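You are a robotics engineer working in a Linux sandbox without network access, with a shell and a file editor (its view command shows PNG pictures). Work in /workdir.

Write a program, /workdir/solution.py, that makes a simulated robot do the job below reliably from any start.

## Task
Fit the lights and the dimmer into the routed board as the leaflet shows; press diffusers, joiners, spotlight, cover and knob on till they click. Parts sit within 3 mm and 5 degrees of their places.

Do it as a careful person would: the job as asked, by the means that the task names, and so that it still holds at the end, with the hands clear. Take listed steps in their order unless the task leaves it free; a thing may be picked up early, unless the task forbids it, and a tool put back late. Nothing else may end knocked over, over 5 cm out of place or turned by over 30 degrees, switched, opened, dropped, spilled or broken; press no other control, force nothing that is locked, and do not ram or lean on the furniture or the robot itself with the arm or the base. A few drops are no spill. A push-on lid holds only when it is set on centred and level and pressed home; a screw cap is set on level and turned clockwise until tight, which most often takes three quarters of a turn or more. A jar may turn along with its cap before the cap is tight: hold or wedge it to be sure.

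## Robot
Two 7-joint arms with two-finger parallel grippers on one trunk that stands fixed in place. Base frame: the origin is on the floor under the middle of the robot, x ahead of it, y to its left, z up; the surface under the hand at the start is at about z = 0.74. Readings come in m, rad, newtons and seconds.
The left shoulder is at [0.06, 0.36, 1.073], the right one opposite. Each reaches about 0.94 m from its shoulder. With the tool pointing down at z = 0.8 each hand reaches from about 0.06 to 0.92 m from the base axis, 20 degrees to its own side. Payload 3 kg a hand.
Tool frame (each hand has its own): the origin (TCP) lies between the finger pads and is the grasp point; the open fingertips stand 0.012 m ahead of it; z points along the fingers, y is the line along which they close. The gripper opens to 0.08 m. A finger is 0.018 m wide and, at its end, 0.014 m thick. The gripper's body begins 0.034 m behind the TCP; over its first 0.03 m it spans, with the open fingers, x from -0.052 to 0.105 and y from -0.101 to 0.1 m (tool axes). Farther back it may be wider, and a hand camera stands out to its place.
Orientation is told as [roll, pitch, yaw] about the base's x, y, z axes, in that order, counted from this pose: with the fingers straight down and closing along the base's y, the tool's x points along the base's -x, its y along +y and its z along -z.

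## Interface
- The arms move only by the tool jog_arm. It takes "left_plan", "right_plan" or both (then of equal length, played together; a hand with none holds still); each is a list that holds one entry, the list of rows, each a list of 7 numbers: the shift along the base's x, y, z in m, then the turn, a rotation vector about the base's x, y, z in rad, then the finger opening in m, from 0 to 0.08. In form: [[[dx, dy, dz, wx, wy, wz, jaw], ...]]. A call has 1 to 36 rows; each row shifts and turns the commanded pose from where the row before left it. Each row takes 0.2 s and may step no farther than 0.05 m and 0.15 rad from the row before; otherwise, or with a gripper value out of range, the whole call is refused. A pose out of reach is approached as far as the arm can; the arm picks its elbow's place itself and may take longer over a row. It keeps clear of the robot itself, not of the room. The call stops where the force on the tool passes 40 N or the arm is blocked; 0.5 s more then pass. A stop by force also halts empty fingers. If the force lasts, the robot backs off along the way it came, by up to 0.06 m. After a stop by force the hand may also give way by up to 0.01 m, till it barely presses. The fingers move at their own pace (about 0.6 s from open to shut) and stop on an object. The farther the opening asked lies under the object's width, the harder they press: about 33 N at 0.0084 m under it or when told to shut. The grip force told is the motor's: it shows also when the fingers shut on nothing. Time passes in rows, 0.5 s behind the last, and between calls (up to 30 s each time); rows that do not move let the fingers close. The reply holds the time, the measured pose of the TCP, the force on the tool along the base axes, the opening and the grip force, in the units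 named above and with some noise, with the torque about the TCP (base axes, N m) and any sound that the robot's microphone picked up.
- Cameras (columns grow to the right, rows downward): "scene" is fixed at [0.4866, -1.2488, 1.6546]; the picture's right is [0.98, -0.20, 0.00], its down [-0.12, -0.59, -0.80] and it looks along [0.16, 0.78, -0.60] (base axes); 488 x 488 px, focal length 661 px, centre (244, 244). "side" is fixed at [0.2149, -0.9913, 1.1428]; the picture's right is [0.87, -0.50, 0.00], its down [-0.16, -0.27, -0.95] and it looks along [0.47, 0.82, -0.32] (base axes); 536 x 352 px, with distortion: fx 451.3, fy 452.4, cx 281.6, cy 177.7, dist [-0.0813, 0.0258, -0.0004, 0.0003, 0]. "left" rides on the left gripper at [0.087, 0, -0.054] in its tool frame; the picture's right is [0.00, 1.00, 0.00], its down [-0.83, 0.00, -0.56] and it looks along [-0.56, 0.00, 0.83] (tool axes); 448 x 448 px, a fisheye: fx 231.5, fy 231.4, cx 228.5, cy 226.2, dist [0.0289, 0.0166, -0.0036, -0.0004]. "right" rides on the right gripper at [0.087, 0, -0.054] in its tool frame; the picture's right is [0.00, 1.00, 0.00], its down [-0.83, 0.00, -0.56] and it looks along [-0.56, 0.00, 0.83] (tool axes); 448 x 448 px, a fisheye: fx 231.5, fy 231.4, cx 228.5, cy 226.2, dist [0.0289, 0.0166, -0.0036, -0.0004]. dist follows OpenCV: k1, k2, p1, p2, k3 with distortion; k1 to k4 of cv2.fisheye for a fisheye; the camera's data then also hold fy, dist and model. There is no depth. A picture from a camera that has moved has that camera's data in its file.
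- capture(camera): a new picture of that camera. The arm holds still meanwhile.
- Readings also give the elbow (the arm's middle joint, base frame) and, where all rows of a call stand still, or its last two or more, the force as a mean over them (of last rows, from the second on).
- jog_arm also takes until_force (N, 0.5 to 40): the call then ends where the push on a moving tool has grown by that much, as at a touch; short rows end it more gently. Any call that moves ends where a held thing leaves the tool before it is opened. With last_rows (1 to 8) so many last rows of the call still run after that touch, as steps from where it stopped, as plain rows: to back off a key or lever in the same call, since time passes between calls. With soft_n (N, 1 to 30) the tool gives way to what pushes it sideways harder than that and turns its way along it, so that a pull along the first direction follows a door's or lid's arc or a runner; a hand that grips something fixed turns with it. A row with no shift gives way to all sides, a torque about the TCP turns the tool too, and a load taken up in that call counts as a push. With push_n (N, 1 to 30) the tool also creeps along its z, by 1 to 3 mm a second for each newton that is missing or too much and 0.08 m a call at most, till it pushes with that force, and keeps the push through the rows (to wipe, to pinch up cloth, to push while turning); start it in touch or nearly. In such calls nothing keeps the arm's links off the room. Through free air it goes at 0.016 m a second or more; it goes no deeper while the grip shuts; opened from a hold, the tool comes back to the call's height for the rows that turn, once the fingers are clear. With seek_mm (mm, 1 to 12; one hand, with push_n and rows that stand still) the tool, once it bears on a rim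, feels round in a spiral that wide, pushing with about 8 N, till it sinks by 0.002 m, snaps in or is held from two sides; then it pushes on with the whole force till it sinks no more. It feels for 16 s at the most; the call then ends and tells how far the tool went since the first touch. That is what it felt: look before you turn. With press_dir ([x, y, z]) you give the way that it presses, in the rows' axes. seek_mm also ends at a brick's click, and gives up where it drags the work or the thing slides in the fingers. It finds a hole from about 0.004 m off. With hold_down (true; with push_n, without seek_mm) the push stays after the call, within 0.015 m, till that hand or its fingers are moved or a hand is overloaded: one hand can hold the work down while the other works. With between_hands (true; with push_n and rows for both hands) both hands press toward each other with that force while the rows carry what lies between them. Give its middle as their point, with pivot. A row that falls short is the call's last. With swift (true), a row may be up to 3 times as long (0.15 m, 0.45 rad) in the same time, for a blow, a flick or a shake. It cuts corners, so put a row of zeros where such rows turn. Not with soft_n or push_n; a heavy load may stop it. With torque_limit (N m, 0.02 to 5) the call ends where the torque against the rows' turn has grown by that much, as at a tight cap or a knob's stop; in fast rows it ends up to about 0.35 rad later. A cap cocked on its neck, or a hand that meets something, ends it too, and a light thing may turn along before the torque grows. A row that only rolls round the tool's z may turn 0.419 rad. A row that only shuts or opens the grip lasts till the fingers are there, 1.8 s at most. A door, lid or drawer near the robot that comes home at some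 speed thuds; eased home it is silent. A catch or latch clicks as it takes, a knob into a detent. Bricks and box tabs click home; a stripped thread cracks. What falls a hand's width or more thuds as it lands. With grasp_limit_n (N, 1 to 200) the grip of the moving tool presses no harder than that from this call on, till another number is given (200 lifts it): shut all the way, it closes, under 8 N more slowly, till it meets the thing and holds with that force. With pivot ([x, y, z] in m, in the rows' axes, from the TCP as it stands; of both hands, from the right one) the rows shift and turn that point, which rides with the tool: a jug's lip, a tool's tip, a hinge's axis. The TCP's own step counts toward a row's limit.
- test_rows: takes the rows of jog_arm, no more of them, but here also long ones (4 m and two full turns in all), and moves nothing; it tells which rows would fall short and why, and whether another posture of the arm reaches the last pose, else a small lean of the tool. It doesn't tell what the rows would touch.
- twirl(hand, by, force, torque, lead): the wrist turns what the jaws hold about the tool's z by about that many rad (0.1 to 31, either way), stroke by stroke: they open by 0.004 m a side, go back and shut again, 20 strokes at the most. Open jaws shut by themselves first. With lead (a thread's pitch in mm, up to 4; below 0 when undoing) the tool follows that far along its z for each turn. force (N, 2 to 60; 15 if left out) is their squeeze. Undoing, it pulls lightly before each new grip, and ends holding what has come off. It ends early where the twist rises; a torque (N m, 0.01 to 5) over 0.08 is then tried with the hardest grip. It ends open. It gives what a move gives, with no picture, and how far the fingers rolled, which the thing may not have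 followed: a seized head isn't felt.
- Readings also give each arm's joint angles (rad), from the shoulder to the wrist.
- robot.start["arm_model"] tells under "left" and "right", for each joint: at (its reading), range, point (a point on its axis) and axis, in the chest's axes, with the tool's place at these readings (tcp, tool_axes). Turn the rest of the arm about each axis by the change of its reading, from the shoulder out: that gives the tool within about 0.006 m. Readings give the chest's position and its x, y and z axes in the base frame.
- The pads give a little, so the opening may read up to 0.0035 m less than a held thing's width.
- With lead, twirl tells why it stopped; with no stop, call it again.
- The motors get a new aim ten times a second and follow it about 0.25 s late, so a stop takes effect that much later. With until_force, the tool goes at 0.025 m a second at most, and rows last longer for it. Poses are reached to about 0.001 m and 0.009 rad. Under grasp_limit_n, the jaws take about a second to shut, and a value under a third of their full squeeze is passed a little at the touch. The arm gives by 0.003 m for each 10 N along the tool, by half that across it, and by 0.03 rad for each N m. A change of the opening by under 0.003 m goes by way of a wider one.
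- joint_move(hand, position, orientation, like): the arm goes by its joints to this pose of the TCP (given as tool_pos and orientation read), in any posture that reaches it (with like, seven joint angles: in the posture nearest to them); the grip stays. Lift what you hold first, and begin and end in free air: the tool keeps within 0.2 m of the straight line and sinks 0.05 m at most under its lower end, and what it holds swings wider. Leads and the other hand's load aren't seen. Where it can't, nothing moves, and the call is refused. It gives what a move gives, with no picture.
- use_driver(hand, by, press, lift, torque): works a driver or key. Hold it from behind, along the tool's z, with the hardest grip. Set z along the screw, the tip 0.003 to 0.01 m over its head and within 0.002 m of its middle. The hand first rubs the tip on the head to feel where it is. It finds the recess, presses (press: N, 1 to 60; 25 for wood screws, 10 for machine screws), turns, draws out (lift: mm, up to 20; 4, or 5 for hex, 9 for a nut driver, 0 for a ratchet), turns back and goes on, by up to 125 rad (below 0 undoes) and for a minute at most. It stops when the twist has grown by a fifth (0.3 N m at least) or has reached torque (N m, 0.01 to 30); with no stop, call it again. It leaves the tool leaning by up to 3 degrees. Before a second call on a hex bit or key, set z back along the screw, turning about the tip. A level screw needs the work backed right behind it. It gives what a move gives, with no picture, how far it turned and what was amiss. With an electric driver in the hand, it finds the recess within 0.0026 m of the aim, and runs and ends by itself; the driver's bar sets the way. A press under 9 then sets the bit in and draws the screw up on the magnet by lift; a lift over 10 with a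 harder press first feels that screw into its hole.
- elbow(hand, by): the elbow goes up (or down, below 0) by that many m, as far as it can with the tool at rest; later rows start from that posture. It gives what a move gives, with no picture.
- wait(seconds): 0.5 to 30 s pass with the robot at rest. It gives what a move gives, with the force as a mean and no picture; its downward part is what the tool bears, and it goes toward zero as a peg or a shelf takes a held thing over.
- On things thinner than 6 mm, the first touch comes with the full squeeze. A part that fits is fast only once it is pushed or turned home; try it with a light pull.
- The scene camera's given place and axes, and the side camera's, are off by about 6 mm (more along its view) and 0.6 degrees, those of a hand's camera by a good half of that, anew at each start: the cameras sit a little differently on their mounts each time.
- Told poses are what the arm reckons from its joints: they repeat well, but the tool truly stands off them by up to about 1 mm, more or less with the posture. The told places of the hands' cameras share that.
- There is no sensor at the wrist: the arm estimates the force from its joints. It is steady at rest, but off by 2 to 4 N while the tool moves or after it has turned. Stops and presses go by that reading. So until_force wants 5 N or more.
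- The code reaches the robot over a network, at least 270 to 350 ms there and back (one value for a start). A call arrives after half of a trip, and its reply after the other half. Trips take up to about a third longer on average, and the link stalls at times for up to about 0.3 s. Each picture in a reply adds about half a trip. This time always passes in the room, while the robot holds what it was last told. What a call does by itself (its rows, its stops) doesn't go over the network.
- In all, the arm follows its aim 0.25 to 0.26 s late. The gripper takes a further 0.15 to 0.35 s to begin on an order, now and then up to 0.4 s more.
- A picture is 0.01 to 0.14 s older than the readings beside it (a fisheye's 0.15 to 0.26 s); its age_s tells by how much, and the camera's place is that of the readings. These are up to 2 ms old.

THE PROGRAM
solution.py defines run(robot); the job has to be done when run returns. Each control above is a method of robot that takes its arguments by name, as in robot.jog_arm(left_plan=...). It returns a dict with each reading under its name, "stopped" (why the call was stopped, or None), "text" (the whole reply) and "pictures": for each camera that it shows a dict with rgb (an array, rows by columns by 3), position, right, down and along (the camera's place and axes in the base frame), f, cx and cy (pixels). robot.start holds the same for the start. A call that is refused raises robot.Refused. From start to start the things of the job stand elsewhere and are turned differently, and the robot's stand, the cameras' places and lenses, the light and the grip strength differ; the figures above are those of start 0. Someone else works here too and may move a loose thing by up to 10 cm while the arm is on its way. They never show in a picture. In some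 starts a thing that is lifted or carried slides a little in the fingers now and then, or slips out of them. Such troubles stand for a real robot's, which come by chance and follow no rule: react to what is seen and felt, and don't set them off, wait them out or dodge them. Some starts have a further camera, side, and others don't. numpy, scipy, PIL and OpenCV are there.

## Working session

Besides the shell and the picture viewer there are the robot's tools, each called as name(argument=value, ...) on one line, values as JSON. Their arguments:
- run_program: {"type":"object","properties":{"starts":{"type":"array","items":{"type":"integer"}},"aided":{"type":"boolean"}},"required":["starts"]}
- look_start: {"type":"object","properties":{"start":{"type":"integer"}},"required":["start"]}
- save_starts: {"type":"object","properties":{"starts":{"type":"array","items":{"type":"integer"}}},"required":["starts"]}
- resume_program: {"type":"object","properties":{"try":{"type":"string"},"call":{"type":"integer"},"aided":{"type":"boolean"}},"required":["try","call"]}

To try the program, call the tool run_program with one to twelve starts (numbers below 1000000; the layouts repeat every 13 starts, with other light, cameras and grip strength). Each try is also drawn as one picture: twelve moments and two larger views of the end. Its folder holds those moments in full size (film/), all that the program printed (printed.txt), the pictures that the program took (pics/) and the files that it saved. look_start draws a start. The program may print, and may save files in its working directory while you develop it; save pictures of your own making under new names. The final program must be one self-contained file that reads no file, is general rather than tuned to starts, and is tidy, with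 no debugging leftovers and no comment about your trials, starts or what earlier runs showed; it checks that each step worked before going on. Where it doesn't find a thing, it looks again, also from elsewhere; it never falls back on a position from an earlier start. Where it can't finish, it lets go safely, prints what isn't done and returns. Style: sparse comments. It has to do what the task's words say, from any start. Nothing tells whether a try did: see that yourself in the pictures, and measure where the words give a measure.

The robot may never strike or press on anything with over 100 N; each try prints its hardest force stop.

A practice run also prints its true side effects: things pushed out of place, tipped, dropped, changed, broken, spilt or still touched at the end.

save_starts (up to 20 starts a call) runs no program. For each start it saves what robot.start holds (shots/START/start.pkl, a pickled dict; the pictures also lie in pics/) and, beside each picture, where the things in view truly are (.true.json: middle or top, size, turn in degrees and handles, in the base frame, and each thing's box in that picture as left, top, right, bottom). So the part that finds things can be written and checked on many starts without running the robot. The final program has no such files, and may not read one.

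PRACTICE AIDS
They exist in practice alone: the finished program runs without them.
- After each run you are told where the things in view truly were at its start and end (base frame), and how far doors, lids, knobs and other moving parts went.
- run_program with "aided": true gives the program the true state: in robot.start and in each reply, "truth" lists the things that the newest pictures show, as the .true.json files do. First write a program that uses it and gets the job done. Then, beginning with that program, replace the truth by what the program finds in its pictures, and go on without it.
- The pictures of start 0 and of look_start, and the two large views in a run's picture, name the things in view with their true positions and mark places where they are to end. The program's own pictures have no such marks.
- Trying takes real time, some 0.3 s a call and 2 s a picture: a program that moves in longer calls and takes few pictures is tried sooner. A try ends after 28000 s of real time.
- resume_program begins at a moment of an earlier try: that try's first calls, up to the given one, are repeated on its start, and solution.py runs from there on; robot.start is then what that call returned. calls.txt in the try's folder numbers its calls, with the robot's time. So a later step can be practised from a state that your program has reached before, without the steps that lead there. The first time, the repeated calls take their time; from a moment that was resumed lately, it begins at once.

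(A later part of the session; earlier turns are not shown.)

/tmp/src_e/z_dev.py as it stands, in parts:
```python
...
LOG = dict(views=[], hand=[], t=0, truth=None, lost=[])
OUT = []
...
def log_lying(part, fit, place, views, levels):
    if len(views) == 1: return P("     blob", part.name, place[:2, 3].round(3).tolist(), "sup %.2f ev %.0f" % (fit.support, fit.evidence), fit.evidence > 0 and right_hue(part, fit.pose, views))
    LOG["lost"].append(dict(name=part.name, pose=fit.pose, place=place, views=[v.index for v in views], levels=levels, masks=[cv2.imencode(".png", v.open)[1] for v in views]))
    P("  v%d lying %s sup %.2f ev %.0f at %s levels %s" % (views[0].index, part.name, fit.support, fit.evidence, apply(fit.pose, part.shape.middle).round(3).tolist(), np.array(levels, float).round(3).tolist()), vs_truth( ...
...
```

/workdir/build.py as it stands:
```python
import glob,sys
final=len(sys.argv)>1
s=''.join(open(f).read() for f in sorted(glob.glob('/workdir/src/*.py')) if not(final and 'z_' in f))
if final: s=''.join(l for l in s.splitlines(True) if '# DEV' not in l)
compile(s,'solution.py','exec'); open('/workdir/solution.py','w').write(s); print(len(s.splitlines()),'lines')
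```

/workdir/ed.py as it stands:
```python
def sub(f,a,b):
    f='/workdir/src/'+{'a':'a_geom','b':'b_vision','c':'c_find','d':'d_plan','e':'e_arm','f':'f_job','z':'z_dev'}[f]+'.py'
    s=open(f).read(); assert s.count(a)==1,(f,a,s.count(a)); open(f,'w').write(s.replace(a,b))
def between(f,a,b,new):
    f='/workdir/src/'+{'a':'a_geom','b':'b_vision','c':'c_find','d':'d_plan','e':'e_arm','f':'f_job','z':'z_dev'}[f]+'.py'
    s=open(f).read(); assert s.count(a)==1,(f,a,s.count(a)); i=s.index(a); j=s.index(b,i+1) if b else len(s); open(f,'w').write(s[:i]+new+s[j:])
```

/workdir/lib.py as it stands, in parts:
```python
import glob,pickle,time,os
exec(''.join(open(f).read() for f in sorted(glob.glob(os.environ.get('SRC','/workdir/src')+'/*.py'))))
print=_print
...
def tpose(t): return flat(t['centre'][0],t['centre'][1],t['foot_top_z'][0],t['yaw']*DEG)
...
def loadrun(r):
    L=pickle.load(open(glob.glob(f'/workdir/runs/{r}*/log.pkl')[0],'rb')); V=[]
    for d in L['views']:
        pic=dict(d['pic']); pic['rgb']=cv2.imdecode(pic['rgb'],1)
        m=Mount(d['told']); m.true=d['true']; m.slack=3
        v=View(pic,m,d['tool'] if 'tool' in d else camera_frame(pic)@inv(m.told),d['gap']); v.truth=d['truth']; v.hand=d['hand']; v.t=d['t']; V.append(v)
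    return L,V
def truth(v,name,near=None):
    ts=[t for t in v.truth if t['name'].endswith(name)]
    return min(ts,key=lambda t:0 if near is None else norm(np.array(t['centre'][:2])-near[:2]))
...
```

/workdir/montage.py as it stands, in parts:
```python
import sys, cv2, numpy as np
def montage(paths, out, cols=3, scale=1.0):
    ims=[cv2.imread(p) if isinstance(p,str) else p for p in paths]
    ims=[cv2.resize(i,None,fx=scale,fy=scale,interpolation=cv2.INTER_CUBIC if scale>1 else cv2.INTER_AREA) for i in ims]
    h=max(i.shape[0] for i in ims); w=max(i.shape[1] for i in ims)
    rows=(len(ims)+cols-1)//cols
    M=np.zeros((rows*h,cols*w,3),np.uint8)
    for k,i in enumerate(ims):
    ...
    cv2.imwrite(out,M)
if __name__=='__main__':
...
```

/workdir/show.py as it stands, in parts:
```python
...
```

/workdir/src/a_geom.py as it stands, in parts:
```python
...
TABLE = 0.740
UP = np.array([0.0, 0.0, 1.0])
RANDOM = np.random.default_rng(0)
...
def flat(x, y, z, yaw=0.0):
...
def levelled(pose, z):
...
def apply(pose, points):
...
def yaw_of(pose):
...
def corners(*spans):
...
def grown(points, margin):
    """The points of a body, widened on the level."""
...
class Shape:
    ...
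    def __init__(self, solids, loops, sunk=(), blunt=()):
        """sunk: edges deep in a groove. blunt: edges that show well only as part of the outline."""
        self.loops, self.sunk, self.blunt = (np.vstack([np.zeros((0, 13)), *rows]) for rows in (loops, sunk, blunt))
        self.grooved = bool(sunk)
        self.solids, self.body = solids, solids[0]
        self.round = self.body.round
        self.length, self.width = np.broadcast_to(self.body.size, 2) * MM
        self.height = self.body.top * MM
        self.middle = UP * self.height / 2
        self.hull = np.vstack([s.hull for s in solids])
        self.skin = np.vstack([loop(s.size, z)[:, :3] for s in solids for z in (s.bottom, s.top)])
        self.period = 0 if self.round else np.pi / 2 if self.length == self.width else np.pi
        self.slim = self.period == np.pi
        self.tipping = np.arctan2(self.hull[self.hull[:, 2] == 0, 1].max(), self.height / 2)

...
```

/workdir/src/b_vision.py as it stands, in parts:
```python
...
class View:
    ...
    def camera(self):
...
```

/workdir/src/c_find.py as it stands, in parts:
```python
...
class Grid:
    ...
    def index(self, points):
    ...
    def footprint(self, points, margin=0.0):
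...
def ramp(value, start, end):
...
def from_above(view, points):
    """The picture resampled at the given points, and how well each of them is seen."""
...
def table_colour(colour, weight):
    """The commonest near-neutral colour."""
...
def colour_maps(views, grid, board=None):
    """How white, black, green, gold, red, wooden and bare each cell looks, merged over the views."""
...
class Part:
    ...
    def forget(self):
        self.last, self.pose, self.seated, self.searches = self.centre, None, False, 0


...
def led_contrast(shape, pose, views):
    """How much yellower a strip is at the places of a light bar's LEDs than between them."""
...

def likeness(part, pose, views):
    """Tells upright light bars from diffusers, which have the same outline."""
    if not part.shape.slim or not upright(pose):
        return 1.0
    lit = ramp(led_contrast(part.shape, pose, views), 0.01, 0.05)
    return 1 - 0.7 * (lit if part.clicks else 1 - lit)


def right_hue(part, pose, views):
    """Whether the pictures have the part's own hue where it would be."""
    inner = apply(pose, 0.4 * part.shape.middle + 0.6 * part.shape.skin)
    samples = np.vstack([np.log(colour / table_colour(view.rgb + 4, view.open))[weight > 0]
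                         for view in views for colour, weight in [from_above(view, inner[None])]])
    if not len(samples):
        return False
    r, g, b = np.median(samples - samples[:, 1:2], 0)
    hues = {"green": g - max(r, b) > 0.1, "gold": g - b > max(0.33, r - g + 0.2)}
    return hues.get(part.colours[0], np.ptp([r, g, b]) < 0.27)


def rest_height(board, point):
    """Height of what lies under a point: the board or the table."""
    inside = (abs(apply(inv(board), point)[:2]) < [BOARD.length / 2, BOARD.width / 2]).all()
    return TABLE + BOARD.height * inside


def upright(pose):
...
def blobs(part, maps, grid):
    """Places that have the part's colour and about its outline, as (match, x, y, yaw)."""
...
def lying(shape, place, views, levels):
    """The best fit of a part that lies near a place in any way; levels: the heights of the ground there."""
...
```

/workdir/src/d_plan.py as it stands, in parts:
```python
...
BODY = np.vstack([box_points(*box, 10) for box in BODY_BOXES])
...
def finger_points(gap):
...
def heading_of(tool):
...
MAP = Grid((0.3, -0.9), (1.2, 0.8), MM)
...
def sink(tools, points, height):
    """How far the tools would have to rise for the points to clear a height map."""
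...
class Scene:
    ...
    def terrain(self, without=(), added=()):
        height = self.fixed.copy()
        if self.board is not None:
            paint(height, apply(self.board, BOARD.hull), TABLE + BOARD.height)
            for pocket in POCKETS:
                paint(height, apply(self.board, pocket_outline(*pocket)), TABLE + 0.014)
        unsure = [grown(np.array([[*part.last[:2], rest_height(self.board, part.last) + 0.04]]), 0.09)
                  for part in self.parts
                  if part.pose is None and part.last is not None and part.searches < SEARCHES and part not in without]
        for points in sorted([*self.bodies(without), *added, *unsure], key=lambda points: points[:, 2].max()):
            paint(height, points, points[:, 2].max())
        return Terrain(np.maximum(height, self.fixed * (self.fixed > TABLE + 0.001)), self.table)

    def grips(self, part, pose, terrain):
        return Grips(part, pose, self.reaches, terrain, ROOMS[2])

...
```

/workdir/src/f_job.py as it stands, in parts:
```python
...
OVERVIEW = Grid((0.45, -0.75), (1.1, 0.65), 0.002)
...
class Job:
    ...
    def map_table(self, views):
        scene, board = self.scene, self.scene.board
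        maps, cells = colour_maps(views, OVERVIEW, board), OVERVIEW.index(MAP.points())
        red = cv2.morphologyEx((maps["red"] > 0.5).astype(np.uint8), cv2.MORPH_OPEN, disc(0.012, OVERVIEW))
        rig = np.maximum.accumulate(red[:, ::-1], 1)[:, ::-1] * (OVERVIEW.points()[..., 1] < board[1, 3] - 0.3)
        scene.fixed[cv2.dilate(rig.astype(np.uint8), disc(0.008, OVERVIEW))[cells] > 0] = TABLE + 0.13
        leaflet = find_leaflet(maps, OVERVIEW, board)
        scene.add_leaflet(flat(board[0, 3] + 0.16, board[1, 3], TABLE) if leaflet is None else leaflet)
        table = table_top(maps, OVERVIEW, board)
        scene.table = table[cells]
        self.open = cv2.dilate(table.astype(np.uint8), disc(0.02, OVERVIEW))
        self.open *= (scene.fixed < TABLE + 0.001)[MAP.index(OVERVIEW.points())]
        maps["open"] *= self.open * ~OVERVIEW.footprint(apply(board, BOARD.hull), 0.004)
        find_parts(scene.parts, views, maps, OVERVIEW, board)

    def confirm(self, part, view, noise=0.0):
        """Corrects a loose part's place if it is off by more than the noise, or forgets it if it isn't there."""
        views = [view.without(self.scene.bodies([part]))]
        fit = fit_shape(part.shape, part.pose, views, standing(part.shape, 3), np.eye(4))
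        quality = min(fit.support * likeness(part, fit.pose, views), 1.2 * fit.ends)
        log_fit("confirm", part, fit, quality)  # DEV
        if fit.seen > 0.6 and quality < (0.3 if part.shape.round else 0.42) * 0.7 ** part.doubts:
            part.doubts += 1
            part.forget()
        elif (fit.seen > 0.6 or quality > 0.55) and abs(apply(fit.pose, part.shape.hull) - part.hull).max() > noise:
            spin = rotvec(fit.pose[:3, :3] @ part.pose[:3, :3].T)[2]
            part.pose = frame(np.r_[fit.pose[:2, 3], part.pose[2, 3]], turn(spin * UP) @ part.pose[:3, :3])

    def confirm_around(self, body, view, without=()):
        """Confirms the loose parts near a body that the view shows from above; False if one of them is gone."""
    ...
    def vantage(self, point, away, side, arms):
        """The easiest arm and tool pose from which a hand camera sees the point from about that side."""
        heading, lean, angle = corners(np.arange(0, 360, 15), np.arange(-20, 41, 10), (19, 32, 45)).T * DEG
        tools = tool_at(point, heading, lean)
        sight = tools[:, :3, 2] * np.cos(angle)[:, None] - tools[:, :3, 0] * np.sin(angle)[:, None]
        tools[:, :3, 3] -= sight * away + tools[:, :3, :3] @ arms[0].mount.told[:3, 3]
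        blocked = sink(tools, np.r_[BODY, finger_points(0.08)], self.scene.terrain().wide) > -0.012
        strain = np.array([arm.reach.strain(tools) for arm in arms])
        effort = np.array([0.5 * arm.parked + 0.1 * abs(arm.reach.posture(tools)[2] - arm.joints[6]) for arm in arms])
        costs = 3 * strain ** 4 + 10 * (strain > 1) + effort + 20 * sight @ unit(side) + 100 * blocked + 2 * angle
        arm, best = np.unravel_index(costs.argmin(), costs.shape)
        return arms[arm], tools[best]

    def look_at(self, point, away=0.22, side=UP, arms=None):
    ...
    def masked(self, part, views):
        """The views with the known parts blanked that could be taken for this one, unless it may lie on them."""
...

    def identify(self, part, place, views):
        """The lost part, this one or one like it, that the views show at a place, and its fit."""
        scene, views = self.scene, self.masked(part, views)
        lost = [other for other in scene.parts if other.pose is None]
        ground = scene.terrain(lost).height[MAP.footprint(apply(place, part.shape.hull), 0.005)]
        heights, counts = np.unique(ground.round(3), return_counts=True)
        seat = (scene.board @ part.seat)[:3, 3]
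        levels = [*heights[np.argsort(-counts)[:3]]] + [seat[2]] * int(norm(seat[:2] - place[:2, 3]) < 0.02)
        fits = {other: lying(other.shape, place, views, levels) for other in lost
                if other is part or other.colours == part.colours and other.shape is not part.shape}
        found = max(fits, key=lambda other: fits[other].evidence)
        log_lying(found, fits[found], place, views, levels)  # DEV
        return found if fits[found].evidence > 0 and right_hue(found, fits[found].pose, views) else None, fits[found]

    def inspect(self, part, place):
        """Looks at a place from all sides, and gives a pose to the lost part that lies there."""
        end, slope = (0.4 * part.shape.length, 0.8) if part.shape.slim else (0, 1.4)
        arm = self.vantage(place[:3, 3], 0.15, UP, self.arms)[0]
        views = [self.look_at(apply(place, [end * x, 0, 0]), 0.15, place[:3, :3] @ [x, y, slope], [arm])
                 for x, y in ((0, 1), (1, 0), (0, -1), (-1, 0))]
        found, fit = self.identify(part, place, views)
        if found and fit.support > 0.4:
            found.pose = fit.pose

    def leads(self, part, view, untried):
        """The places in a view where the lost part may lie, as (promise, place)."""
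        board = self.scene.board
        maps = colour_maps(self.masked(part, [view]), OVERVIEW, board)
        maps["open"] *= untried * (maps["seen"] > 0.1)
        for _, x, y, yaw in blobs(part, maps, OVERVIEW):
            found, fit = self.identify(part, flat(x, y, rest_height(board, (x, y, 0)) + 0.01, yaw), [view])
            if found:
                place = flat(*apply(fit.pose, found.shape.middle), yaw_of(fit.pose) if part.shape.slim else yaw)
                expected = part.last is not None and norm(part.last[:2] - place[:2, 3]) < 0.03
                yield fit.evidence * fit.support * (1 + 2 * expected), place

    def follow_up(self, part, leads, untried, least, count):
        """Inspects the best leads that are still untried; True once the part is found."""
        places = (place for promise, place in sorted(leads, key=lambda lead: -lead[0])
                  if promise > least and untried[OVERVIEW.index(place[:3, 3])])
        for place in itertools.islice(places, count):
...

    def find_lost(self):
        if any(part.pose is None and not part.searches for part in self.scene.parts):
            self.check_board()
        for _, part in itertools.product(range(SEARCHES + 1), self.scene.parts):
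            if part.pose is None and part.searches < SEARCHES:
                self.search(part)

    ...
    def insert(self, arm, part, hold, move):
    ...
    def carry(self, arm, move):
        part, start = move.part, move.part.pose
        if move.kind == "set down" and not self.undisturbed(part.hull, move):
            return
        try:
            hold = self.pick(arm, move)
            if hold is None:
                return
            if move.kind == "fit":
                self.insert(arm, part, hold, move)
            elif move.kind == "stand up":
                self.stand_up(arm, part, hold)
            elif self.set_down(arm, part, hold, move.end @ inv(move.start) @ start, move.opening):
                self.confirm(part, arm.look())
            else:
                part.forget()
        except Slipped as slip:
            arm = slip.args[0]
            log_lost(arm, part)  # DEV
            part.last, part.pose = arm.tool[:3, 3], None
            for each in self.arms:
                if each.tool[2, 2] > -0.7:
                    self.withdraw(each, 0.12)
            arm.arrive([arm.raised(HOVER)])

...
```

```bash
cd /workdir; cat > /tmp/e2.py <<'E'
import sys; sys.path.insert(0,'/workdir')
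from ed import *
sub('a','''        self.period = 0 if''','''        self.core = 0.4 * self.middle + 0.6 * self.skin
        self.period = 0 if''')
between('c','def likeness','def rest_height','''def likeness(part, pose, views):
    """Tells upright light bars from diffusers, which have the same outline, in views that look into the groove."""
    eyes = [apply(inv(pose), view.camera[:3, 3]) for view in views]
    views = [view for view, eye in zip(views, eyes) if eye[2] > 1.3 * abs(eye[1])]
    if not (part.shape.slim and upright(pose) and views):
        return 1.0
    lit = ramp(led_contrast(part.shape, pose, views), 0.01, 0.05)
    return 1 - 0.7 * (lit if part.clicks else 1 - lit)


def right_hue(part, pose, views):
    """Whether the pictures have the part's own hue where it would be."""
    samples = np.vstack([np.log(colour / table_colour(view.rgb + 4, view.open))[weight > 0]
                         for view in views for colour, weight in [from_above(view, apply(pose, part.shape.core)[None])]])
    if not len(samples):
        return False
    r, g, b = np.median(samples - samples[:, 1:2], 0)
    hues = {"green": g - max(r, b) > 0.1, "gold": g - b > max(0.33, r - g + 0.2)}
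    return hues.get(part.colours[0], np.ptp([r, g, b]) < 0.22)


''')
sub('c','''        self.last, self.pose, self.seated, self.searches = self.centre, None, False, 0''',
'''        self.last, self.pose, self.seated, self.searches = flat(*self.centre, yaw_of(self.pose)), None, False, 0''')
sub('d','''        unsure = [grown(np.array([[*part.last[:2], rest_height(self.board, part.last) + 0.04]]), 0.09)
''','''        unsure = [grown(np.array([[*part.last[:2, 3], rest_height(self.board, part.last[:3, 3]) + 0.04]]), 0.09)
''')
sub('d','''    def grips(self, part, pose, terrain):''','''    def buried(self, points):
        """Whether some of the points lie inside the table or the board."""
        return sink(np.eye(4), points, self.terrain(self.parts).height * (self.fixed < TABLE + 0.001)) > 0.001

    def grips(self, part, pose, terrain):''')
sub('f','''        scene.fixed[cv2.dilate(rig.astype''','''        scene.fixed[np.roll(rig, round(0.03 / OVERVIEW.cell), 1)[cells] > 0] = TABLE + 0.014
        scene.fixed[cv2.dilate(rig.astype''')
sub('f','''        elif (fit.seen > 0.6 or quality > 0.55) and abs(apply(fit.pose, part.shape.hull) - part.hull).max() > noise:''',
'''        elif (fit.seen > 0.6 and not noise or quality > 0.55) and abs(apply(fit.pose, part.shape.hull) - part.hull).max() > noise:''')
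sub('f','''        blocked = sink(tools, np.r_[BODY, finger_points(0.08)], self.scene.terrain().wide) > -0.012
''','''        rise = (sink(tools, np.r_[BODY, finger_points(0.08)], self.scene.terrain().wide) + 0.012).clip(0)
        tools[:, 2, 3] += rise
''')
sub('f','+ 100 * blocked + 2 * angle','+ 300 * rise + 2 * angle')
between('f','    def identify(','    def find_lost','''    def identify(self, part, place, views):
        """The lost part, this one or one like it, that the views show at a place, and its fit."""
        scene, views = self.scene, self.masked(part, views)
        lost = [other for other in scene.parts if other.pose is None]
        ground = scene.terrain(lost).height[MAP.footprint(apply(place, part.shape.hull), 0.005)]
        heights, counts = np.unique(np.where(ground < TABLE + 0.06, ground, TABLE).round(3), return_counts=True)
        seat = (scene.board @ part.seat)[:3, 3]
        levels = [*heights[np.argsort(-counts)[:3]]] + [seat[2]] * int(norm(seat[:2] - place[:2, 3]) < 0.02)
        fits = {other: lying(other.shape, place, views, levels) for other in lost
                if other is part or other.colours == part.colours and other.shape is not part.shape}
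        found, fit = max(fits.items(), key=lambda item: item[1].evidence)
        log_lying(found, fit, place, views, levels)  # DEV
        return found if fit.evidence > 0 and right_hue(found, fit.pose, views) else None, fit

    def inspect(self, part, place):
        """Looks at a place from all sides, and gives a pose to the lost part that lies there."""
        end, slope = (0.4 * part.shape.length, 0.8) if part.shape.slim else (0, 1.4)
        arm = self.vantage(place[:3, 3], 0.15, UP, self.arms)[0]
        views = [self.look_at(apply(place, [end * x, 0, 0]), 0.15, place[:3, :3] @ [x, y, slope], [arm])
                 for x, y in ((0, 1), (1, 0), (0, -1), (-1, 0))]
        found, fit = self.identify(part, place, views)
        if found and fit.support > 0.4 and not self.scene.buried(apply(fit.pose, found.shape.core)):
            found.pose = fit.pose

    def leads(self, part, view, tried):
        """The places in a view where the lost part may lie, as (promise, place)."""
        board = self.scene.board
        maps = colour_maps(self.masked(part, [view]), OVERVIEW, board)
        maps["open"] *= self.open * ~tried * (maps["seen"] > 0.1)
        last = [] if part.last is None else [(*part.last[:2, 3], yaw_of(part.last))]
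        for x, y, yaw in last + [blob[1:] for blob in blobs(part, maps, OVERVIEW)]:
            found, fit = self.identify(part, flat(x, y, rest_height(board, (x, y, 0)) + 0.01, yaw), [view])
            if found:
                place = flat(*apply(fit.pose, found.shape.middle), yaw_of(fit.pose) if part.shape.slim else yaw)
                expected = any(norm(place[:2, 3] - spot[:2]) < 0.03 for spot in last)
                yield fit.evidence * fit.support * (1 + 2 * expected), place

    def follow_up(self, part, leads, tried, least, count):
        """Inspects the best leads that haven't been tried; True once the part is found."""
        places = (place for promise, place in sorted(leads, key=lambda lead: -lead[0])
                  if promise > least and not tried[OVERVIEW.index(place[:3, 3])])
        for place in itertools.islice(places, count):
            self.inspect(part, place)
            if part.pose is not None:
                return True
            tried[OVERVIEW.footprint(apply(place, part.shape.hull))] = True
        return False

    def search(self, part):
        """Looks for a part, first where it was last, then all over the table; aslant, since flat tops glare."""
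        leads, tried = [], np.zeros(OVERVIEW.size, bool)
        points = corners((0.64, 0.82), self.scene.board[1, 3] + np.array([-0.42, -0.26, 0, 0.22, 0.38]), (TABLE,))
        last = points[8 if part.shape.slim else 1] if part.last is None else part.last[:3, 3]
        for point in [last, *sorted(points + RANDOM.normal(0, 0.015, points.shape), key=lambda point: norm(point - last))]:
            view = self.look_at(np.r_[point[:2], TABLE], side=RANDOM.normal([-0.35, 0, 1], 0.2 * part.searches))
            self.confirm_around(grown(point[None], 0.03), view)
            leads += self.leads(part, view, tried)
            if self.follow_up(part, leads, tried, 11, 2):
                return
        self.follow_up(part, leads, tried, 0, 4)
        part.searches += 1

''')
sub('f','part.last, part.pose = arm.tool[:3, 3], None','part.last, part.pose = flat(*arm.tool[:3, 3], heading_of(arm.tool)), None')
E
python /tmp/e2.py; python build.py; grep -n "\.last\|likeness" src/*.py
cat > /tmp/o.py <<'E'
import sys; sys.path.insert(0,'/workdir')
from lib import *
L,V=loadrun('032_start60'); vs=V[:12]
last={v.hand:v.mount.true for v in V}
for v in vs: v.mount.true=last[v.hand]
job=Job.__new__(Job); job.scene=Scene([]); job.scene.board=levelled(tpose(truth(vs[1],'board')),TABLE); job.map_table(vs)
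job.scene.board=levelled(tpose(truth(V[45],'board')),TABLE)
p=job.scene.parts[2]; job.scene.parts[1].pose=None; job.scene.parts[1].pose=job.scene.board@job.scene.parts[1].seat
V[35].index=35; LOG['truth']=V[35].truth; p.moves=1
job.confirm(p,V[35],0.003); print(p.pose is not None); p.forget()
for k in (44,45,46,47):
    t=time.time(); print(k,[(round(a),b[:2,3].round(3).tolist()) for a,b in job.leads(p,V[k],np.zeros(OVERVIEW.size,bool))],round(time.time()-t,1))
print(''.join(OUT))
E
python /tmp/o.py | tail -50
```

```text
2202 lines
src/c_find.py:203:        self.last, self.pose, self.seated, self.searches = flat(*self.centre, yaw_of(self.pose)), None, False, 0
src/c_find.py:261:def likeness(part, pose, views):
src/c_find.py:313:            yield fit.support * min(1, 0.4 + match) * likeness(part, fit.pose, near), fit.pose
src/d_plan.py:367:        unsure = [grown(np.array([[*part.last[:2, 3], rest_height(self.board, part.last[:3, 3]) + 0.04]]), 0.09)
src/d_plan.py:369:                  if part.pose is None and part.last is not None and part.searches < SEARCHES and part not in without]
src/f_job.py:91:        quality = min(fit.support * likeness(part, fit.pose, views), 1.2 * fit.ends)
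src/f_job.py:135:        if part.base in alike and part.base.seated and likeness(part.base, part.base.pose, views) < 0.8:
src/f_job.py:168:        last = [] if part.last is None else [(*part.last[:2, 3], yaw_of(part.last))]
src/f_job.py:191:        last = points[8 if part.shape.slim else 1] if part.last is None else part.last[:3, 3]
src/f_job.py:496:            part.last, part.pose = flat(*arm.tool[:3, 3], heading_of(arm.tool)), None
long light bar 0.67; long diffuser 0.71; medium light bar 0.8; medium diffuser 0.71; short light bar 0.76; short diffuser 0.6; spotlight 0.94; dimmer cover 0.7; dimmer module 0.74; joiner 0.81; joiner 0.72; joiner 0.72; dimmer knob 0.78;    0.0   v-1 confirm short light bar q 0.84 seen 0.75 at [0.6693, 0.4039, 0.7399] yaw 13.8 truth d [-0.7  1.9 -0.1] tilt 0/0
True
   0.0      blob short light bar [0.67, 0.403] sup 0.86 ev 42 True
   0.0      blob short light bar [0.668, 0.402] sup 0.86 ev 42 True
   0.0      blob short light bar [0.804, 0.408] sup 0.42 ev 4 True
   0.0      blob short light bar [0.564, 0.384] sup 0.51 ev 8 True
   0.0      blob short light bar [0.644, 0.378] sup 0.46 ev 4 True
   0.0      blob short light bar [0.632, 0.41] sup 0.34 ev -1 False
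   0.0      blob short light bar [0.574, 0.202] sup 0.12 ev -8 False
   0.0      blob short light bar [0.772, 0.392] sup 0.21 ev -9 False
   0.0      blob short light bar [0.674, 0.42] sup 0.32 ev -2 False
44 [(107, [0.67, 0.403]), (107, [0.67, 0.403]), (2, [0.805, 0.409]), (4, [0.564, 0.386]), (2, [0.65, 0.373])] 1.9
   0.0      blob short light bar [0.67, 0.403] sup 0.74 ev 38 True
   0.0      blob short light bar [0.67, 0.404] sup 0.75 ev 38 True
   0.0      blob short light bar [0.632, 0.412] sup 0.35 ev 0 False
   0.0      blob short light bar [0.708, 0.396] sup 0.23 ev -7 False
   0.0      blob short light bar [0.64, 0.38] sup 0.36 ev 0 True
   0.0      blob short light bar [0.696, 0.428] sup 0.32 ev -2 False
   0.0      blob short light bar [0.584, 0.096] sup 0.56 ev 12 False
   0.0      blob short light bar [0.554, 0.116] sup 0.42 ev 4 False
   0.0      blob short light bar [0.738, 0.404] sup 0.42 ev 5 True
45 [(84, [0.67, 0.403]), (84, [0.67, 0.403]), (0, [0.636, 0.369]), (2, [0.735, 0.4])] 2.8
   0.0      blob short light bar [0.67, 0.403] sup 0.53 ev 2 False
   0.0      blob short light bar [0.722, 0.276] sup 0.15 ev -9 False
   0.0      blob short light bar [0.728, 0.192] sup 0.20 ev -4 False
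   0.0      blob short light bar [0.704, 0.246] sup 0.23 ev -3 False
   0.0      blob short light bar [0.736, 0.246] sup 0.21 ev -3 False
   0.0      blob short light bar [0.718, 0.386] sup 0.17 ev -8 False
46 [] 2.1
   0.0      blob short light bar [0.67, 0.403] sup 0.79 ev 35 True
   0.0      blob short light bar [0.604, 0.026] sup 0.62 ev 24 True
   0.0      blob short light bar [0.58, 0.106] sup 0.62 ev 22 True
   0.0      blob short light bar [0.602, -0.028] sup 0.66 ev 25 True
   0.0      blob short light bar [0.582, -0.024] sup 0.46 ev 7 False
   0.0      blob short light bar [0.624, -0.02] sup 0.41 ev 4 False
   0.0      blob short light bar [0.602, 0.106] sup 0.66 ev 20 False
   0.0      blob short light bar [0.624, 0.058] sup 0.51 ev 6 False
   0.0      blob short light bar [0.62, 0.03] sup 0.54 ev 15 True
47 [(81, [0.67, 0.404]), (15, [0.606, 0.024]), (13, [0.578, 0.096]), (16, [0.603, -0.022]), (8, [0.609, 0.022])] 5.2
```

```bash
cd /workdir; cp -r src /tmp/src_f
```

```text
(no output)
```

run_program(starts=[60,67,68,69], aided=true)

```text
start 60: the program ran to its end; ended at 904 s after 367 calls; force stops 0; side effects: none; picture: runs/033_start60/film.png
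truly, at the start (base frame, m): routed board middle [0.756, -0.052, 0.752], turned 86.0 degrees; long light bar middle [0.788, 0.158, 0.748], turned 2.0 degrees; medium light bar middle [0.928, 0.304, 0.748], turned 93.0 degrees; short light bar middle [0.67, 0.402, 0.748], turned -166.0 degrees; dimmer module middle [0.765, -0.273, 0.759], turned 99.0 degrees; long diffuser middle [0.76, 0.217, 0.748], turned 6.0 degrees; medium diffuser middle [0.731, 0.337, 0.748], turned -175.0 degrees; short diffuser middle [0.63, 0.344, 0.748], turned 173.0 degrees; round joiner middle [0.67, -0.421, 0.751], turned -88.0 degrees; round joiner middle [0.912, -0.464, 0.751], turned 1.0 degrees; round joiner middle [0.738, -0.421, 0.751], turned 150.0 degrees; round spotlight middle [0.812, -0.344, 0.751], turned 3.0 degrees; dimmer cover middle [0.812, -0.422, 0.747], turned -91.0 degrees; dimmer knob middle [0.594, -0.3, 0.749], turned -129.0 degrees
truly, at the end (base frame, m): routed board middle [0.753, -0.054, 0.752], turned 87.0 degrees; long light bar middle [0.683, -0.05, 0.762], turned 86.0 degrees; medium light bar middle [0.761, 0.071, 0.762], turned -3.0 degrees; short light bar middle [0.727, -0.178, 0.762], turned 177.0 degrees; dimmer module middle [0.801, -0.182, 0.773], turned 86.0 degrees; long diffuser middle [0.683, -0.05, 0.773], turned -94.0 degrees; medium diffuser middle [0.761, 0.071, 0.773], turned 176.0 degrees; short diffuser middle [0.727, -0.178, 0.773], turned 176.0 degrees; round joiner middle [0.676, -0.174, 0.765], turned -61.0 degrees; round joiner middle [0.831, 0.067, 0.765], turned 44.0 degrees; round joiner middle [0.691, 0.075, 0.765], turned -169.0 degrees; round spotlight middle [0.783, -0.056, 0.765], turned 30.0 degrees; dimmer cover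 middle [0.801, -0.182, 0.772], turned -93.0 degrees; dimmer knob middle [0.801, -0.182, 0.789], turned -118.0 degrees; black plug middle [0.658, -0.645, 0.747], turned 90.0 degrees; yellow plug middle [0.704, -0.655, 0.747], turned 90.0 degrees
 216.8 LOST medium light bar at [0.772, 0.262, 0.803] sabotage
 216.8    lies [([0.793, 0.302, 0.748], 0)]
 370.1 LOST medium diffuser at [0.696, 0.153, 0.805] sabotage
 370.1    lies [([0.702, 0.189, 0.748], 0)]
 425.8 LOST medium diffuser at [0.69, 0.126, 0.804] sabotage
 425.8    lies [([0.697, 0.154, 0.748], 0)]
all parts fitted

start 67: the program ran to its end; ended at 964 s after 407 calls; force stops 0; side effects: none; picture: runs/033_start67/film.png
truly, at the start (base frame, m): routed board middle [0.74, -0.045, 0.752], turned 2.0 degrees; long light bar middle [0.769, 0.179, 0.748], turned 0.0 degrees; medium light bar middle [0.807, 0.285, 0.748], turned 0.0 degrees; short light bar middle [0.796, 0.124, 0.748], turned -10.0 degrees; dimmer module middle [0.665, -0.364, 0.759], turned -87.0 degrees; long diffuser middle [0.786, 0.238, 0.748], turned 1.0 degrees; medium diffuser middle [0.659, 0.304, 0.748], turned -176.0 degrees; short diffuser middle [0.605, 0.208, 0.748], turned 63.0 degrees; round joiner middle [0.935, -0.356, 0.751], turned 8.0 degrees; round joiner middle [0.66, -0.203, 0.751], turned -142.0 degrees; round joiner middle [0.828, -0.454, 0.751], turned -175.0 degrees; round spotlight middle [0.736, -0.21, 0.751], turned 100.0 degrees; dimmer cover middle [0.826, -0.308, 0.747], turned 76.0 degrees; dimmer knob middle [0.896, -0.233, 0.749], turned -21.0 degrees
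truly, at the end (base frame, m): routed board middle [0.737, -0.043, 0.752], turned 2.0 degrees; long light bar middle [0.735, 0.027, 0.762], turned 2.0 degrees; medium light bar middle [0.862, -0.039, 0.762], turned -88.0 degrees; short light bar middle [0.611, -0.029, 0.762], turned 92.0 degrees; dimmer module middle [0.615, -0.103, 0.773], turned 92.0 degrees; long diffuser middle [0.735, 0.027, 0.773], turned 2.0 degrees; medium diffuser middle [0.862, -0.039, 0.773], turned -88.0 degrees; short diffuser middle [0.611, -0.029, 0.773], turned 92.0 degrees; round joiner middle [0.865, -0.109, 0.765], turned -50.0 degrees; round joiner middle [0.61, 0.022, 0.765], turned -125.0 degrees; round joiner middle [0.86, 0.031, 0.765], turned -128.0 degrees; round spotlight middle [0.738, -0.073, 0.765], turned 117.0 degrees; dimmer cover middle [0.615, -0.103, 0.772], turned 92.0 degrees; dimmer knob middle [0.615, -0.103, 0.789], turned -52.0 degrees; black plug middle [0.658, -0.645, 0.747], turned 90.0 degrees; yellow plug middle [0.704, -0.655, 0.747], turned 90.0 degrees
 489.7 LOST dimmer module at [0.603, -0.133, 0.806] sabotage
 489.7    lies [([0.606, -0.184, 0.768], 37)]
 672.9 LOST dimmer knob at [0.604, -0.095, 0.818] sabotage
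 672.9    lies [([0.615, -0.129, 0.773], 0)]
 867.6 LOST dimmer knob at [0.657, -0.206, 0.771] real
 867.6    lies [([0.663, -0.224, 0.749], 0)]
all parts fitted

start 68: the program ran to its end; ended at 984 s after 397 calls; force stops 0; side effects: none; picture: runs/033_start68/film.png
truly, at the start (base frame, m): routed board middle [0.787, 0.009, 0.752], turned -87.0 degrees; long light bar middle [0.803, 0.247, 0.748], turned 168.0 degrees; medium light bar middle [0.921, 0.4, 0.748], turned 177.0 degrees; short light bar middle [0.63, 0.268, 0.748], turned -162.0 degrees; dimmer module middle [0.763, -0.224, 0.759], turned -8.0 degrees; long diffuser middle [0.632, 0.09, 0.748], turned 85.0 degrees; medium diffuser middle [0.811, 0.344, 0.748], turned 116.0 degrees; short diffuser middle [0.638, 0.337, 0.748], turned 162.0 degrees; round joiner middle [0.593, -0.134, 0.751], turned 38.0 degrees; round joiner middle [0.656, -0.227, 0.751], turned -105.0 degrees; round joiner middle [0.635, -0.385, 0.751], turned 156.0 degrees; round spotlight middle [0.775, -0.329, 0.751], turned -152.0 degrees; dimmer cover middle [0.913, -0.338, 0.747], turned 108.0 degrees; dimmer knob middle [0.66, -0.282, 0.749], turned 126.0 degrees
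truly, at the end (base frame, m): routed board middle [0.785, 0.012, 0.752], turned -86.0 degrees; long light bar middle [0.855, 0.018, 0.762], turned 94.0 degrees; medium light bar middle [0.794, -0.112, 0.762], turned -176.0 degrees; short light bar middle [0.793, 0.138, 0.762], turned -176.0 degrees; dimmer module middle [0.72, 0.133, 0.773], turned 4.0 degrees; long diffuser middle [0.855, 0.018, 0.773], turned 94.0 degrees; medium diffuser middle [0.794, -0.112, 0.773], turned 4.0 degrees; short diffuser middle [0.793, 0.138, 0.773], turned -176.0 degrees; round joiner middle [0.846, 0.142, 0.765], turned 118.0 degrees; round joiner middle [0.864, -0.107, 0.765], turned -100.0 degrees; round joiner middle [0.725, -0.117, 0.765], turned -170.0 degrees; round spotlight middle [0.755, 0.01, 0.765], turned -118.0 degrees; dimmer cover middle [0.72, 0.133, 0.772], turned -176.0 degrees; dimmer knob middle [0.72, 0.133, 0.789], turned 160.0 degrees; black plug middle [0.658, -0.595, 0.747], turned 90.0 degrees; yellow plug middle [0.704, -0.605, 0.747], turned 90.0 degrees
 100.0 LOST joiner at [0.602, -0.256, 0.779] sabotage
 100.0    lies [([0.601, -0.257, 0.751], 0), ([0.656, -0.227, 0.751], 0), ([0.635, -0.385, 0.751], 0)]
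 245.5 LOST medium light bar at [0.728, 0.015, 0.805] sabotage
 245.5    lies [([0.798, 0.047, 0.762], 17)]
 414.4 LOST short light bar at [0.663, 0.138, 0.798] real
 414.4    lies [([0.66, 0.149, 0.772], 0)]
 504.8 LOST long diffuser at [0.726, 0.017, 0.802] sabotage
 504.8    lies [([0.724, 0.032, 0.778], 0)]
all parts fitted

start 69: the program ran to its end; ended at 977 s after 401 calls; force stops 0; side effects: none; picture: runs/033_start69/film.png
truly, at the start (base frame, m): routed board middle [0.739, -0.082, 0.752], turned -179.0 degrees; long light bar middle [0.673, 0.077, 0.748], turned 3.0 degrees; medium light bar middle [0.603, 0.216, 0.748], turned -94.0 degrees; short light bar middle [0.824, 0.295, 0.748], turned -158.0 degrees; dimmer module middle [0.818, -0.338, 0.759], turned -117.0 degrees; long diffuser middle [0.748, 0.189, 0.748], turned 33.0 degrees; medium diffuser middle [0.674, 0.321, 0.748], turned 96.0 degrees; short diffuser middle [0.932, 0.285, 0.748], turned 125.0 degrees; round joiner middle [0.783, -0.471, 0.751], turned -17.0 degrees; round joiner middle [0.629, -0.236, 0.751], turned 104.0 degrees; round joiner middle [0.745, -0.332, 0.751], turned -46.0 degrees; round spotlight middle [0.654, -0.312, 0.751], turned 151.0 degrees; dimmer cover middle [0.694, -0.465, 0.747], turned -116.0 degrees; dimmer knob middle [0.625, -0.389, 0.749], turned -74.0 degrees; blue plug middle [0.612, -0.755, 0.747], turned 90.0 degrees; black plug middle [0.658, -0.645, 0.747], turned 90.0 degrees
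truly, at the end (base frame, m): routed board middle [0.735, -0.082, 0.752], turned -179.0 degrees; long light bar middle [0.736, -0.152, 0.762], turned 1.0 degrees; medium light bar middle [0.61, -0.085, 0.762], turned -89.0 degrees; short light bar middle [0.86, -0.098, 0.762], turned 91.0 degrees; dimmer module middle [0.859, -0.024, 0.773], turned -89.0 degrees; long diffuser middle [0.736, -0.152, 0.773], turned 1.0 degrees; medium diffuser middle [0.61, -0.085, 0.773], turned 91.0 degrees; short diffuser middle [0.86, -0.098, 0.773], turned 91.0 degrees; round joiner middle [0.609, -0.015, 0.765], turned 14.0 degrees; round joiner middle [0.861, -0.15, 0.765], turned 105.0 degrees; round joiner middle [0.612, -0.155, 0.765], turned -30.0 degrees; round spotlight middle [0.735, -0.052, 0.765], turned 167.0 degrees; dimmer cover middle [0.859, -0.024, 0.772], turned -89.0 degrees; dimmer knob middle [0.859, -0.024, 0.789], turned -28.0 degrees; black plug middle [0.658, -0.645, 0.747], turned 90.0 degrees; yellow plug middle [0.704, -0.655, 0.747], turned 90.0 degrees
 151.6 LOST medium light bar at [0.599, 0.091, 0.804] sabotage
 151.6    lies [([0.599, 0.138, 0.748], 0)]
 245.9 LOST short light bar at [0.762, 0.226, 0.802] sabotage
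 245.9    lies [([0.797, 0.263, 0.748], 0)]
all parts fitted
```

```bash
cd /workdir; python show.py 033_start6 s | grep -v "seen 0.00" | grep -v "== fit" | cut -c1-170
```

```text
##### /workdir/runs/033_start60/log.txt
  64.0 survey []
  64.0 == pull board R c0.0 lean 10 (0.662 -0.046 h-94)>(0.577 -0.046 h-94) strain 0.00 0.00
  82.2   v12 confirm spotlight q 0.47 seen 0.52 at [0.8131, -0.3515, 0.7402] yaw -0.0 truth d [ 1.1 -7.5  0.2] tilt 0/0
 138.1 == drag medium light bar L c7.1 lean 40 (0.932 0.305 h11)>(0.820 0.380 h11) strain 0.79 0.81
 160.1     dragged off [ 0.7  0.  -6.8  0.2  0.1 -0.1] Fz 1.4 [1.5 0.4 2.8] gap 0.0000
 175.7   v21 confirm short light bar q 0.25 seen 0.33 at [0.6695, 0.4035, 0.74] yaw 14.0 truth d [-0.4  1.5 -0. ] tilt 0/0
 201.0   v22 lying medium light bar sup 0.73 ev 155 at [0.825, 0.367, 0.748] levels [0.74] truth d [-0.2  0.3 -0.2] tilt 0/0
 216.8 LOST medium light bar at [0.772, 0.262, 0.803] sabotage
 216.8    lies [([0.793, 0.302, 0.748], 0)]
 257.1   v31 lying medium light bar sup 0.66 ev 131 at [0.793, 0.303, 0.748] levels [0.74] truth d [-0.3  0.9 -0.4] tilt 0/0
 272.6   v37 hand same 0.50 [ 0.7  0.1 -0.7 -0.  -0.3 -0.1] slid 0.73 [-0.2  0.1 -3.1 -0.   0.9 -0.1] truth d [1.2 0.5 1.7] tilt 0/0
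 370.1 LOST medium diffuser at [0.696, 0.153, 0.805] sabotage
 370.1    lies [([0.702, 0.189, 0.748], 0)]
 409.3   v51 lying medium diffuser sup 0.77 ev 140 at [0.703, 0.19, 0.747] levels [0.74] truth d [0.5 0.8 0.3] tilt 0/0
 425.8 LOST medium diffuser at [0.69, 0.126, 0.804] sabotage
 425.8    lies [([0.697, 0.154, 0.748], 0)]
 467.9   v60 lying medium diffuser sup 0.50 ev 55 at [0.696, 0.154, 0.749] levels [0.74, 0.764] truth d [-0.9  1.2  1.9] tilt 0/61
 467.9 == stand up medium diffuser R c7.2 lean 20 (0.655 0.155 h179)>- strain 0.00 0.00
 491.1   v64 confirm medium diffuser q 0.17 seen 1.00 at [0.6954, 0.1468, 0.7458] yaw 179.2 truth d [-1.5 -0.1  1.7] tilt 0/61
 533.2   v67 lying medium diffuser sup 0.73 ev 113 at [0.697, 0.154, 0.747] levels [0.74] truth d [-0.3  0.2  0.2] tilt 0/0
 662.7 == drag joiner R c5.9 lean 40 (0.917 -0.469 h-52)>(0.869 -0.433 h-52) strain 1.05 0.00
 681.2     dragged off [1.  1.4 0.4 0.4 0.  0.4] Fz 5.2 [-8.5 -6.3  8.4] gap 0.0000
 722.7   v86 lying joiner sup 0.67 ev 86 at [0.867, -0.428, 0.751] levels [0.74] truth d [-0.2  0.6  0. ] tilt 0/0
 730.5   v90 confirm joiner q 0.47 seen 0.93 at [0.8663, -0.4282, 0.74] yaw 0.0 truth d [-0.7  0.8 -0. ] tilt 0/0
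 780.9     sink 0.0022 off [-0.4  0.4  0.5 -0.2  0.1 -0. ] Fz 2.2 [-0.5  1.5  1.8] gap 0.0525
 863.9   v105 hand same 0.84 [ 0.2 -0.   0.   0.  -0.1  0. ] slid 0.90 [ 0.9 -0.   0.7  0.  -1.1  0. ] truth d [ 0.6 -0.4  0.3] tilt 0/1
 889.5     pushed off [ 0.8 -0.7  0.6 -0.1 -0.1 -0.2] Fz 2.0 [-3.4  1.4  2. ] gap 0.0801
all parts fitted
##### /workdir/runs/033_start67/log.txt
  65.8 survey []
  65.8 == pull board R c0.0 lean 10 (0.587 -0.037 h-88)>(0.517 -0.037 h-88) strain 0.00 0.00
 313.1   v36 confirm spotlight q 0.39 seen 0.40 at [0.7347, -0.2153, 0.7401] yaw -0.0 truth d [-1.3 -5.3  0.1] tilt 0/0
 335.8 == set down joiner R c6.3 lean 20 (0.828 -0.455 h-45)>(0.650 0.120 h2) strain 0.00 0.00
 402.9     sink 0.0022 off [ 0.9  0.2  0.4  0.2  0.3 -0. ] Fz -0.3 [ 0.3 -0.6 -0.1] gap 0.0281
 421.6   v47 confirm joiner q 0.47 seen 1.00 at [0.9345, -0.3558, 0.7399] yaw 0.0 truth d [-0.5  0.2 -0.1] tilt 0/0
 426.7   v48 gripped joiner q 0.41 seen 0.77 at [0.9349, -0.3552, 0.74] yaw 0.0 truth d [-0.1 -0.2  0. ] tilt 0/0
 489.7 LOST dimmer module at [0.603, -0.133, 0.806] sabotage
 489.7    lies [([0.606, -0.184, 0.768], 37)]
 526.5   v58 lying dimmer module sup 0.64 ev 141 at [0.606, -0.178, 0.761] levels [0.74, 0.764] truth d [-0.3  0.5  0. ] tilt 37/37
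 526.5 == stand up dimmer module R c2.1 lean 10 (0.606 -0.178 h-88)>- strain 0.00 0.00
 583.4   v67 lying dimmer module sup 0.69 ev 176 at [0.658, -0.215, 0.75] levels [0.74] truth d [-0.3  0.   0.2] tilt 0/0
 672.9 LOST dimmer knob at [0.604, -0.095, 0.818] sabotage
 672.9    lies [([0.615, -0.129, 0.773], 0)]
 710.6   v83 lying dimmer knob sup 0.71 ev 61 at [0.615, -0.129, 0.773] levels [0.764] truth d [-0.2  0.4  0.1] tilt 0/0
 724.6   v89 hand same 0.82 [ 0.1 -0.  -0.  -0.  -0.2 -0. ] slid 0.89 [ 0.8 -0.1  0.5 -0.  -1.4 -0. ] truth d [ 0.5 -0.9  0.4] tilt 0/1
 769.5   v94 lying dimmer knob sup 0.68 ev 57 at [0.658, -0.207, 0.749] levels [0.74] truth d [-0.1 -0.2  0. ] tilt 0/0
 774.3   seat dimmer module q 0.00 [0. 0. 0. 0. 0. 0.] truth d [ 0.5 -0.9  0.1] tilt 0/0
 839.8   v106 lying dimmer knob sup 0.67 ev 56 at [0.658, -0.208, 0.749] levels [0.74] truth d [ 0.5  0.2 -0. ] tilt 0/0
 844.7   seat dimmer module q 0.00 [0. 0. 0. 0. 0. 0.] truth d [ 0.8 -0.9  0.2] tilt 0/0
 859.0   v113 hand same 0.46 [ 1.  -0.  -0.3  0.  -0.   0. ] slid 0.93 [ 1.2 -0.1 -2.6  0.  -3.6  0. ] truth d [ 0.8 -0.7  3.8] tilt 2/0
 867.6    [right] stopped in row 23 (right hand): the held thing left the tool [0.657, -0.206, 0.771] F [0.6 5.  3. ]
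 867.6 LOST dimmer knob at [0.657, -0.206, 0.771] real
 867.6    lies [([0.663, -0.224, 0.749], 0)]
 905.6   v118 lying dimmer knob sup 0.68 ev 58 at [0.663, -0.224, 0.749] levels [0.74] truth d [-0.2 -0.3  0.1] tilt 0/0
 948.2     pushed off [ 1.1  0.7  0.6  0.1 -0.2  0.5] Fz 3.4 [-8.2  0.2  3.4] gap 0.0799
all parts fitted
##### /workdir/runs/033_start68/log.txt
  66.8 survey []
  66.8 == set down joiner R c4.3 lean 20 (0.592 -0.134 h-60)>(0.602 -0.256 h-72) strain 0.00 0.00
 100.0 LOST joiner at [0.602, -0.256, 0.779] sabotage
 100.0    lies [([0.601, -0.257, 0.751], 0), ([0.656, -0.227, 0.751], 0), ([0.635, -0.385, 0.751], 0)]
 138.9   v18 lying joiner sup 0.73 ev 107 at [0.601, -0.257, 0.751] levels [0.74] truth d [0.3 0.1 0. ] tilt 0/0
 138.9 == set down long diffuser L c5.1 lean 20 (0.632 0.090 h85)>(0.682 0.368 h153) strain 0.00 0.00
 169.1 == pull board L c0.0 lean 10 (0.706 0.005 h93)>(0.575 0.005 h93) strain 0.08 0.00
 245.5 LOST medium light bar at [0.728, 0.015, 0.805] sabotage
 245.5    lies [([0.798, 0.047, 0.762], 17)]
 291.5   v39 lying medium light bar sup 0.74 ev 144 at [0.798, 0.047, 0.761] levels [0.74, 0.764] truth d [-0.1 -0.3 -0.5] tilt 17/17
 291.5 == stand up medium light bar R c3.1 lean 31 (0.798 0.047 h34)>- strain 0.43 0.00
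 361.5   v48 lying medium light bar sup 0.73 ev 153 at [0.858, -0.183, 0.748] levels [0.74] truth d [ 0.2  0.3 -0.1] tilt 0/0
 414.4    [left] stopped in row 12 (left hand): the held thing left the tool [0.663, 0.138, 0.798] F [0.8 1.1 1.1]
 414.4 LOST short light bar at [0.663, 0.138, 0.798] real
 414.4    lies [([0.66, 0.149, 0.772], 0)]
 453.5   v61 lying short light bar sup 0.78 ev 157 at [0.66, 0.15, 0.772] levels [0.764, 0.754, 0.754] truth d [ 0.4  0.5 -0.4] tilt 0/0
 504.8 LOST long diffuser at [0.726, 0.017, 0.802] sabotage
 504.8    lies [([0.724, 0.032, 0.778], 0)]
 556.7   v74 lying long diffuser sup 0.82 ev 199 at [0.725, 0.032, 0.777] levels [0.764, 0.77, 0.754] truth d [ 0.7 -0.2  0.2] tilt 0/0
 818.3 == drag dimmer cover R c5.7 lean 40 (0.923 -0.343 h-21)>(0.837 -0.368 h-21) strain 0.63 0.58
 837.8     dragged off [ 0.6  0.9 -0.2  0.2 -0.3  0.3] Fz 3.7 [ 4.8 -0.4  5.5] gap 0.0000
 882.0   v106 lying dimmer cover sup 0.78 ev 176 at [0.835, -0.361, 0.747] levels [0.74] truth d [0.3 1.1 0.4] tilt 0/0
 932.2   v115 hand same 0.59 [ 0.1  0.   0.1 -0.   0.1  0. ] slid 0.81 [-0.4  0.   0.6 -0.   7.6  0. ] truth d [-0.4  0.8 -0.2] tilt 0/0
 965.8     pushed off [ 0.3 -1.5  0.7  0.2 -0.1  0.1] Fz -0.2 [-6.6 -0.1 -0.2] gap 0.0800
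all parts fitted
##### /workdir/runs/033_start69/log.txt
  66.1 survey []
  66.1 == pull board R c0.0 lean 10 (0.586 -0.085 h-89)>(0.516 -0.085 h-89) strain 0.00 0.00
 151.6 LOST medium light bar at [0.599, 0.091, 0.804] sabotage
 151.6    lies [([0.599, 0.138, 0.748], 0)]
 189.9   v24 lying medium light bar sup 0.71 ev 152 at [0.599, 0.138, 0.748] levels [0.74] truth d [ 0.2  0.  -0. ] tilt 0/0
 226.0 == set down short light bar L c4.7 lean 10 (0.825 0.295 h22)>(0.634 0.090 h-29) strain 0.00 0.00
 245.9 LOST short light bar at [0.762, 0.226, 0.802] sabotage
 245.9    lies [([0.797, 0.263, 0.748], 0)]
 288.6   v38 lying short light bar sup 0.77 ev 140 at [0.797, 0.263, 0.748] levels [0.74, 0.754] truth d [-0.  -0.3  0.3] tilt 0/0
 288.6 == set down short light bar L c5.4 lean 10 (0.790 0.262 h-176)>(0.614 0.120 h121) strain 0.48 0.00
 417.2     sink 0.0022 off [ 1.3 -0.2 -0.1 -0.2  0.1 -0.5] Fz 2.5 [ 0.  -0.6  2.8] gap 0.0172
 435.6     sink 0.0022 off [-1.1 -1.3  5.7 -0.4  0.2  0. ] Fz 11.5 [ 0.   0.8 13.6] gap 0.0000
 440.3     sink None off [-1.2 -1.4  5.7 -0.2 -0.1  0.2] Fz 11.1 [-1.3  2.9 13.2] gap 0.0000
 493.5   v59 lying medium diffuser sup 0.68 ev 106 at [0.545, -0.09, 0.775] levels [0.77, 0.764, 0.754, 0.765] truth d [ 0.9 -0.3  0.7] tilt 3/3
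 513.5   seat medium light bar q 0.00 [0. 0. 0. 0. 0. 0.] truth d [ 1.1 -0.9 -0.1] tilt 0/0
 513.5 == stand up medium diffuser L c2.1 lean 0 (0.545 -0.091 h91)>- strain 0.00 0.00
 528.0   v66 hand same 0.64 [-0.3 -0.1 -0.1  0.   0.  -0.1] slid 0.71 [-1.  -0.1 -0.7  0.   0.4 -0.2] truth d [-0.1 -0.8  0.5] tilt 0/0
 568.5   v69 lying medium diffuser sup 0.76 ev 145 at [0.643, 0.074, 0.747] levels [0.74] truth d [ 0.9 -0.1  0.7] tilt 0/0
 600.2 == drag short diffuser L c11.7 lean 40 (0.937 0.285 h-5)>(0.801 0.379 h-5) strain 0.91 0.92
 622.9     dragged off [ 1.1 -1.2  1.  -0.2 -0.3 -0.1] Fz 9.3 [ 5.4 -1.9  9.4] gap 0.0000
 663.6   v79 lying short diffuser sup 0.77 ev 132 at [0.8, 0.377, 0.748] levels [0.74] truth d [ 0.7 -0.5  0.8] tilt 0/0
 663.6 == set down short diffuser L c4.6 lean 10 (0.800 0.377 h127)>(0.650 0.098 h121) strain 0.23 0.00
 839.4     sink 0.0022 off [-0.7  0.3  0.   0.1 -0.3 -0.1] Fz 3.8 [-1.4  0.7  1.9] gap 0.0526
 933.0   v112 hand same 0.90 [ 0.1 -0.   0.1 -0.  -0.1 -0. ] slid 0.98 [ 0.8 -0.   1.  -0.  -0.9 -0. ] truth d [-1.1 -0.4  0.1] tilt 0/0
 961.3     pushed off [ 1.7  0.2 -0.7 -0.1  0.  -0.1] Fz -0.4 [-2.8 -0.5 -0.4] gap 0.0796
all parts fitted
```

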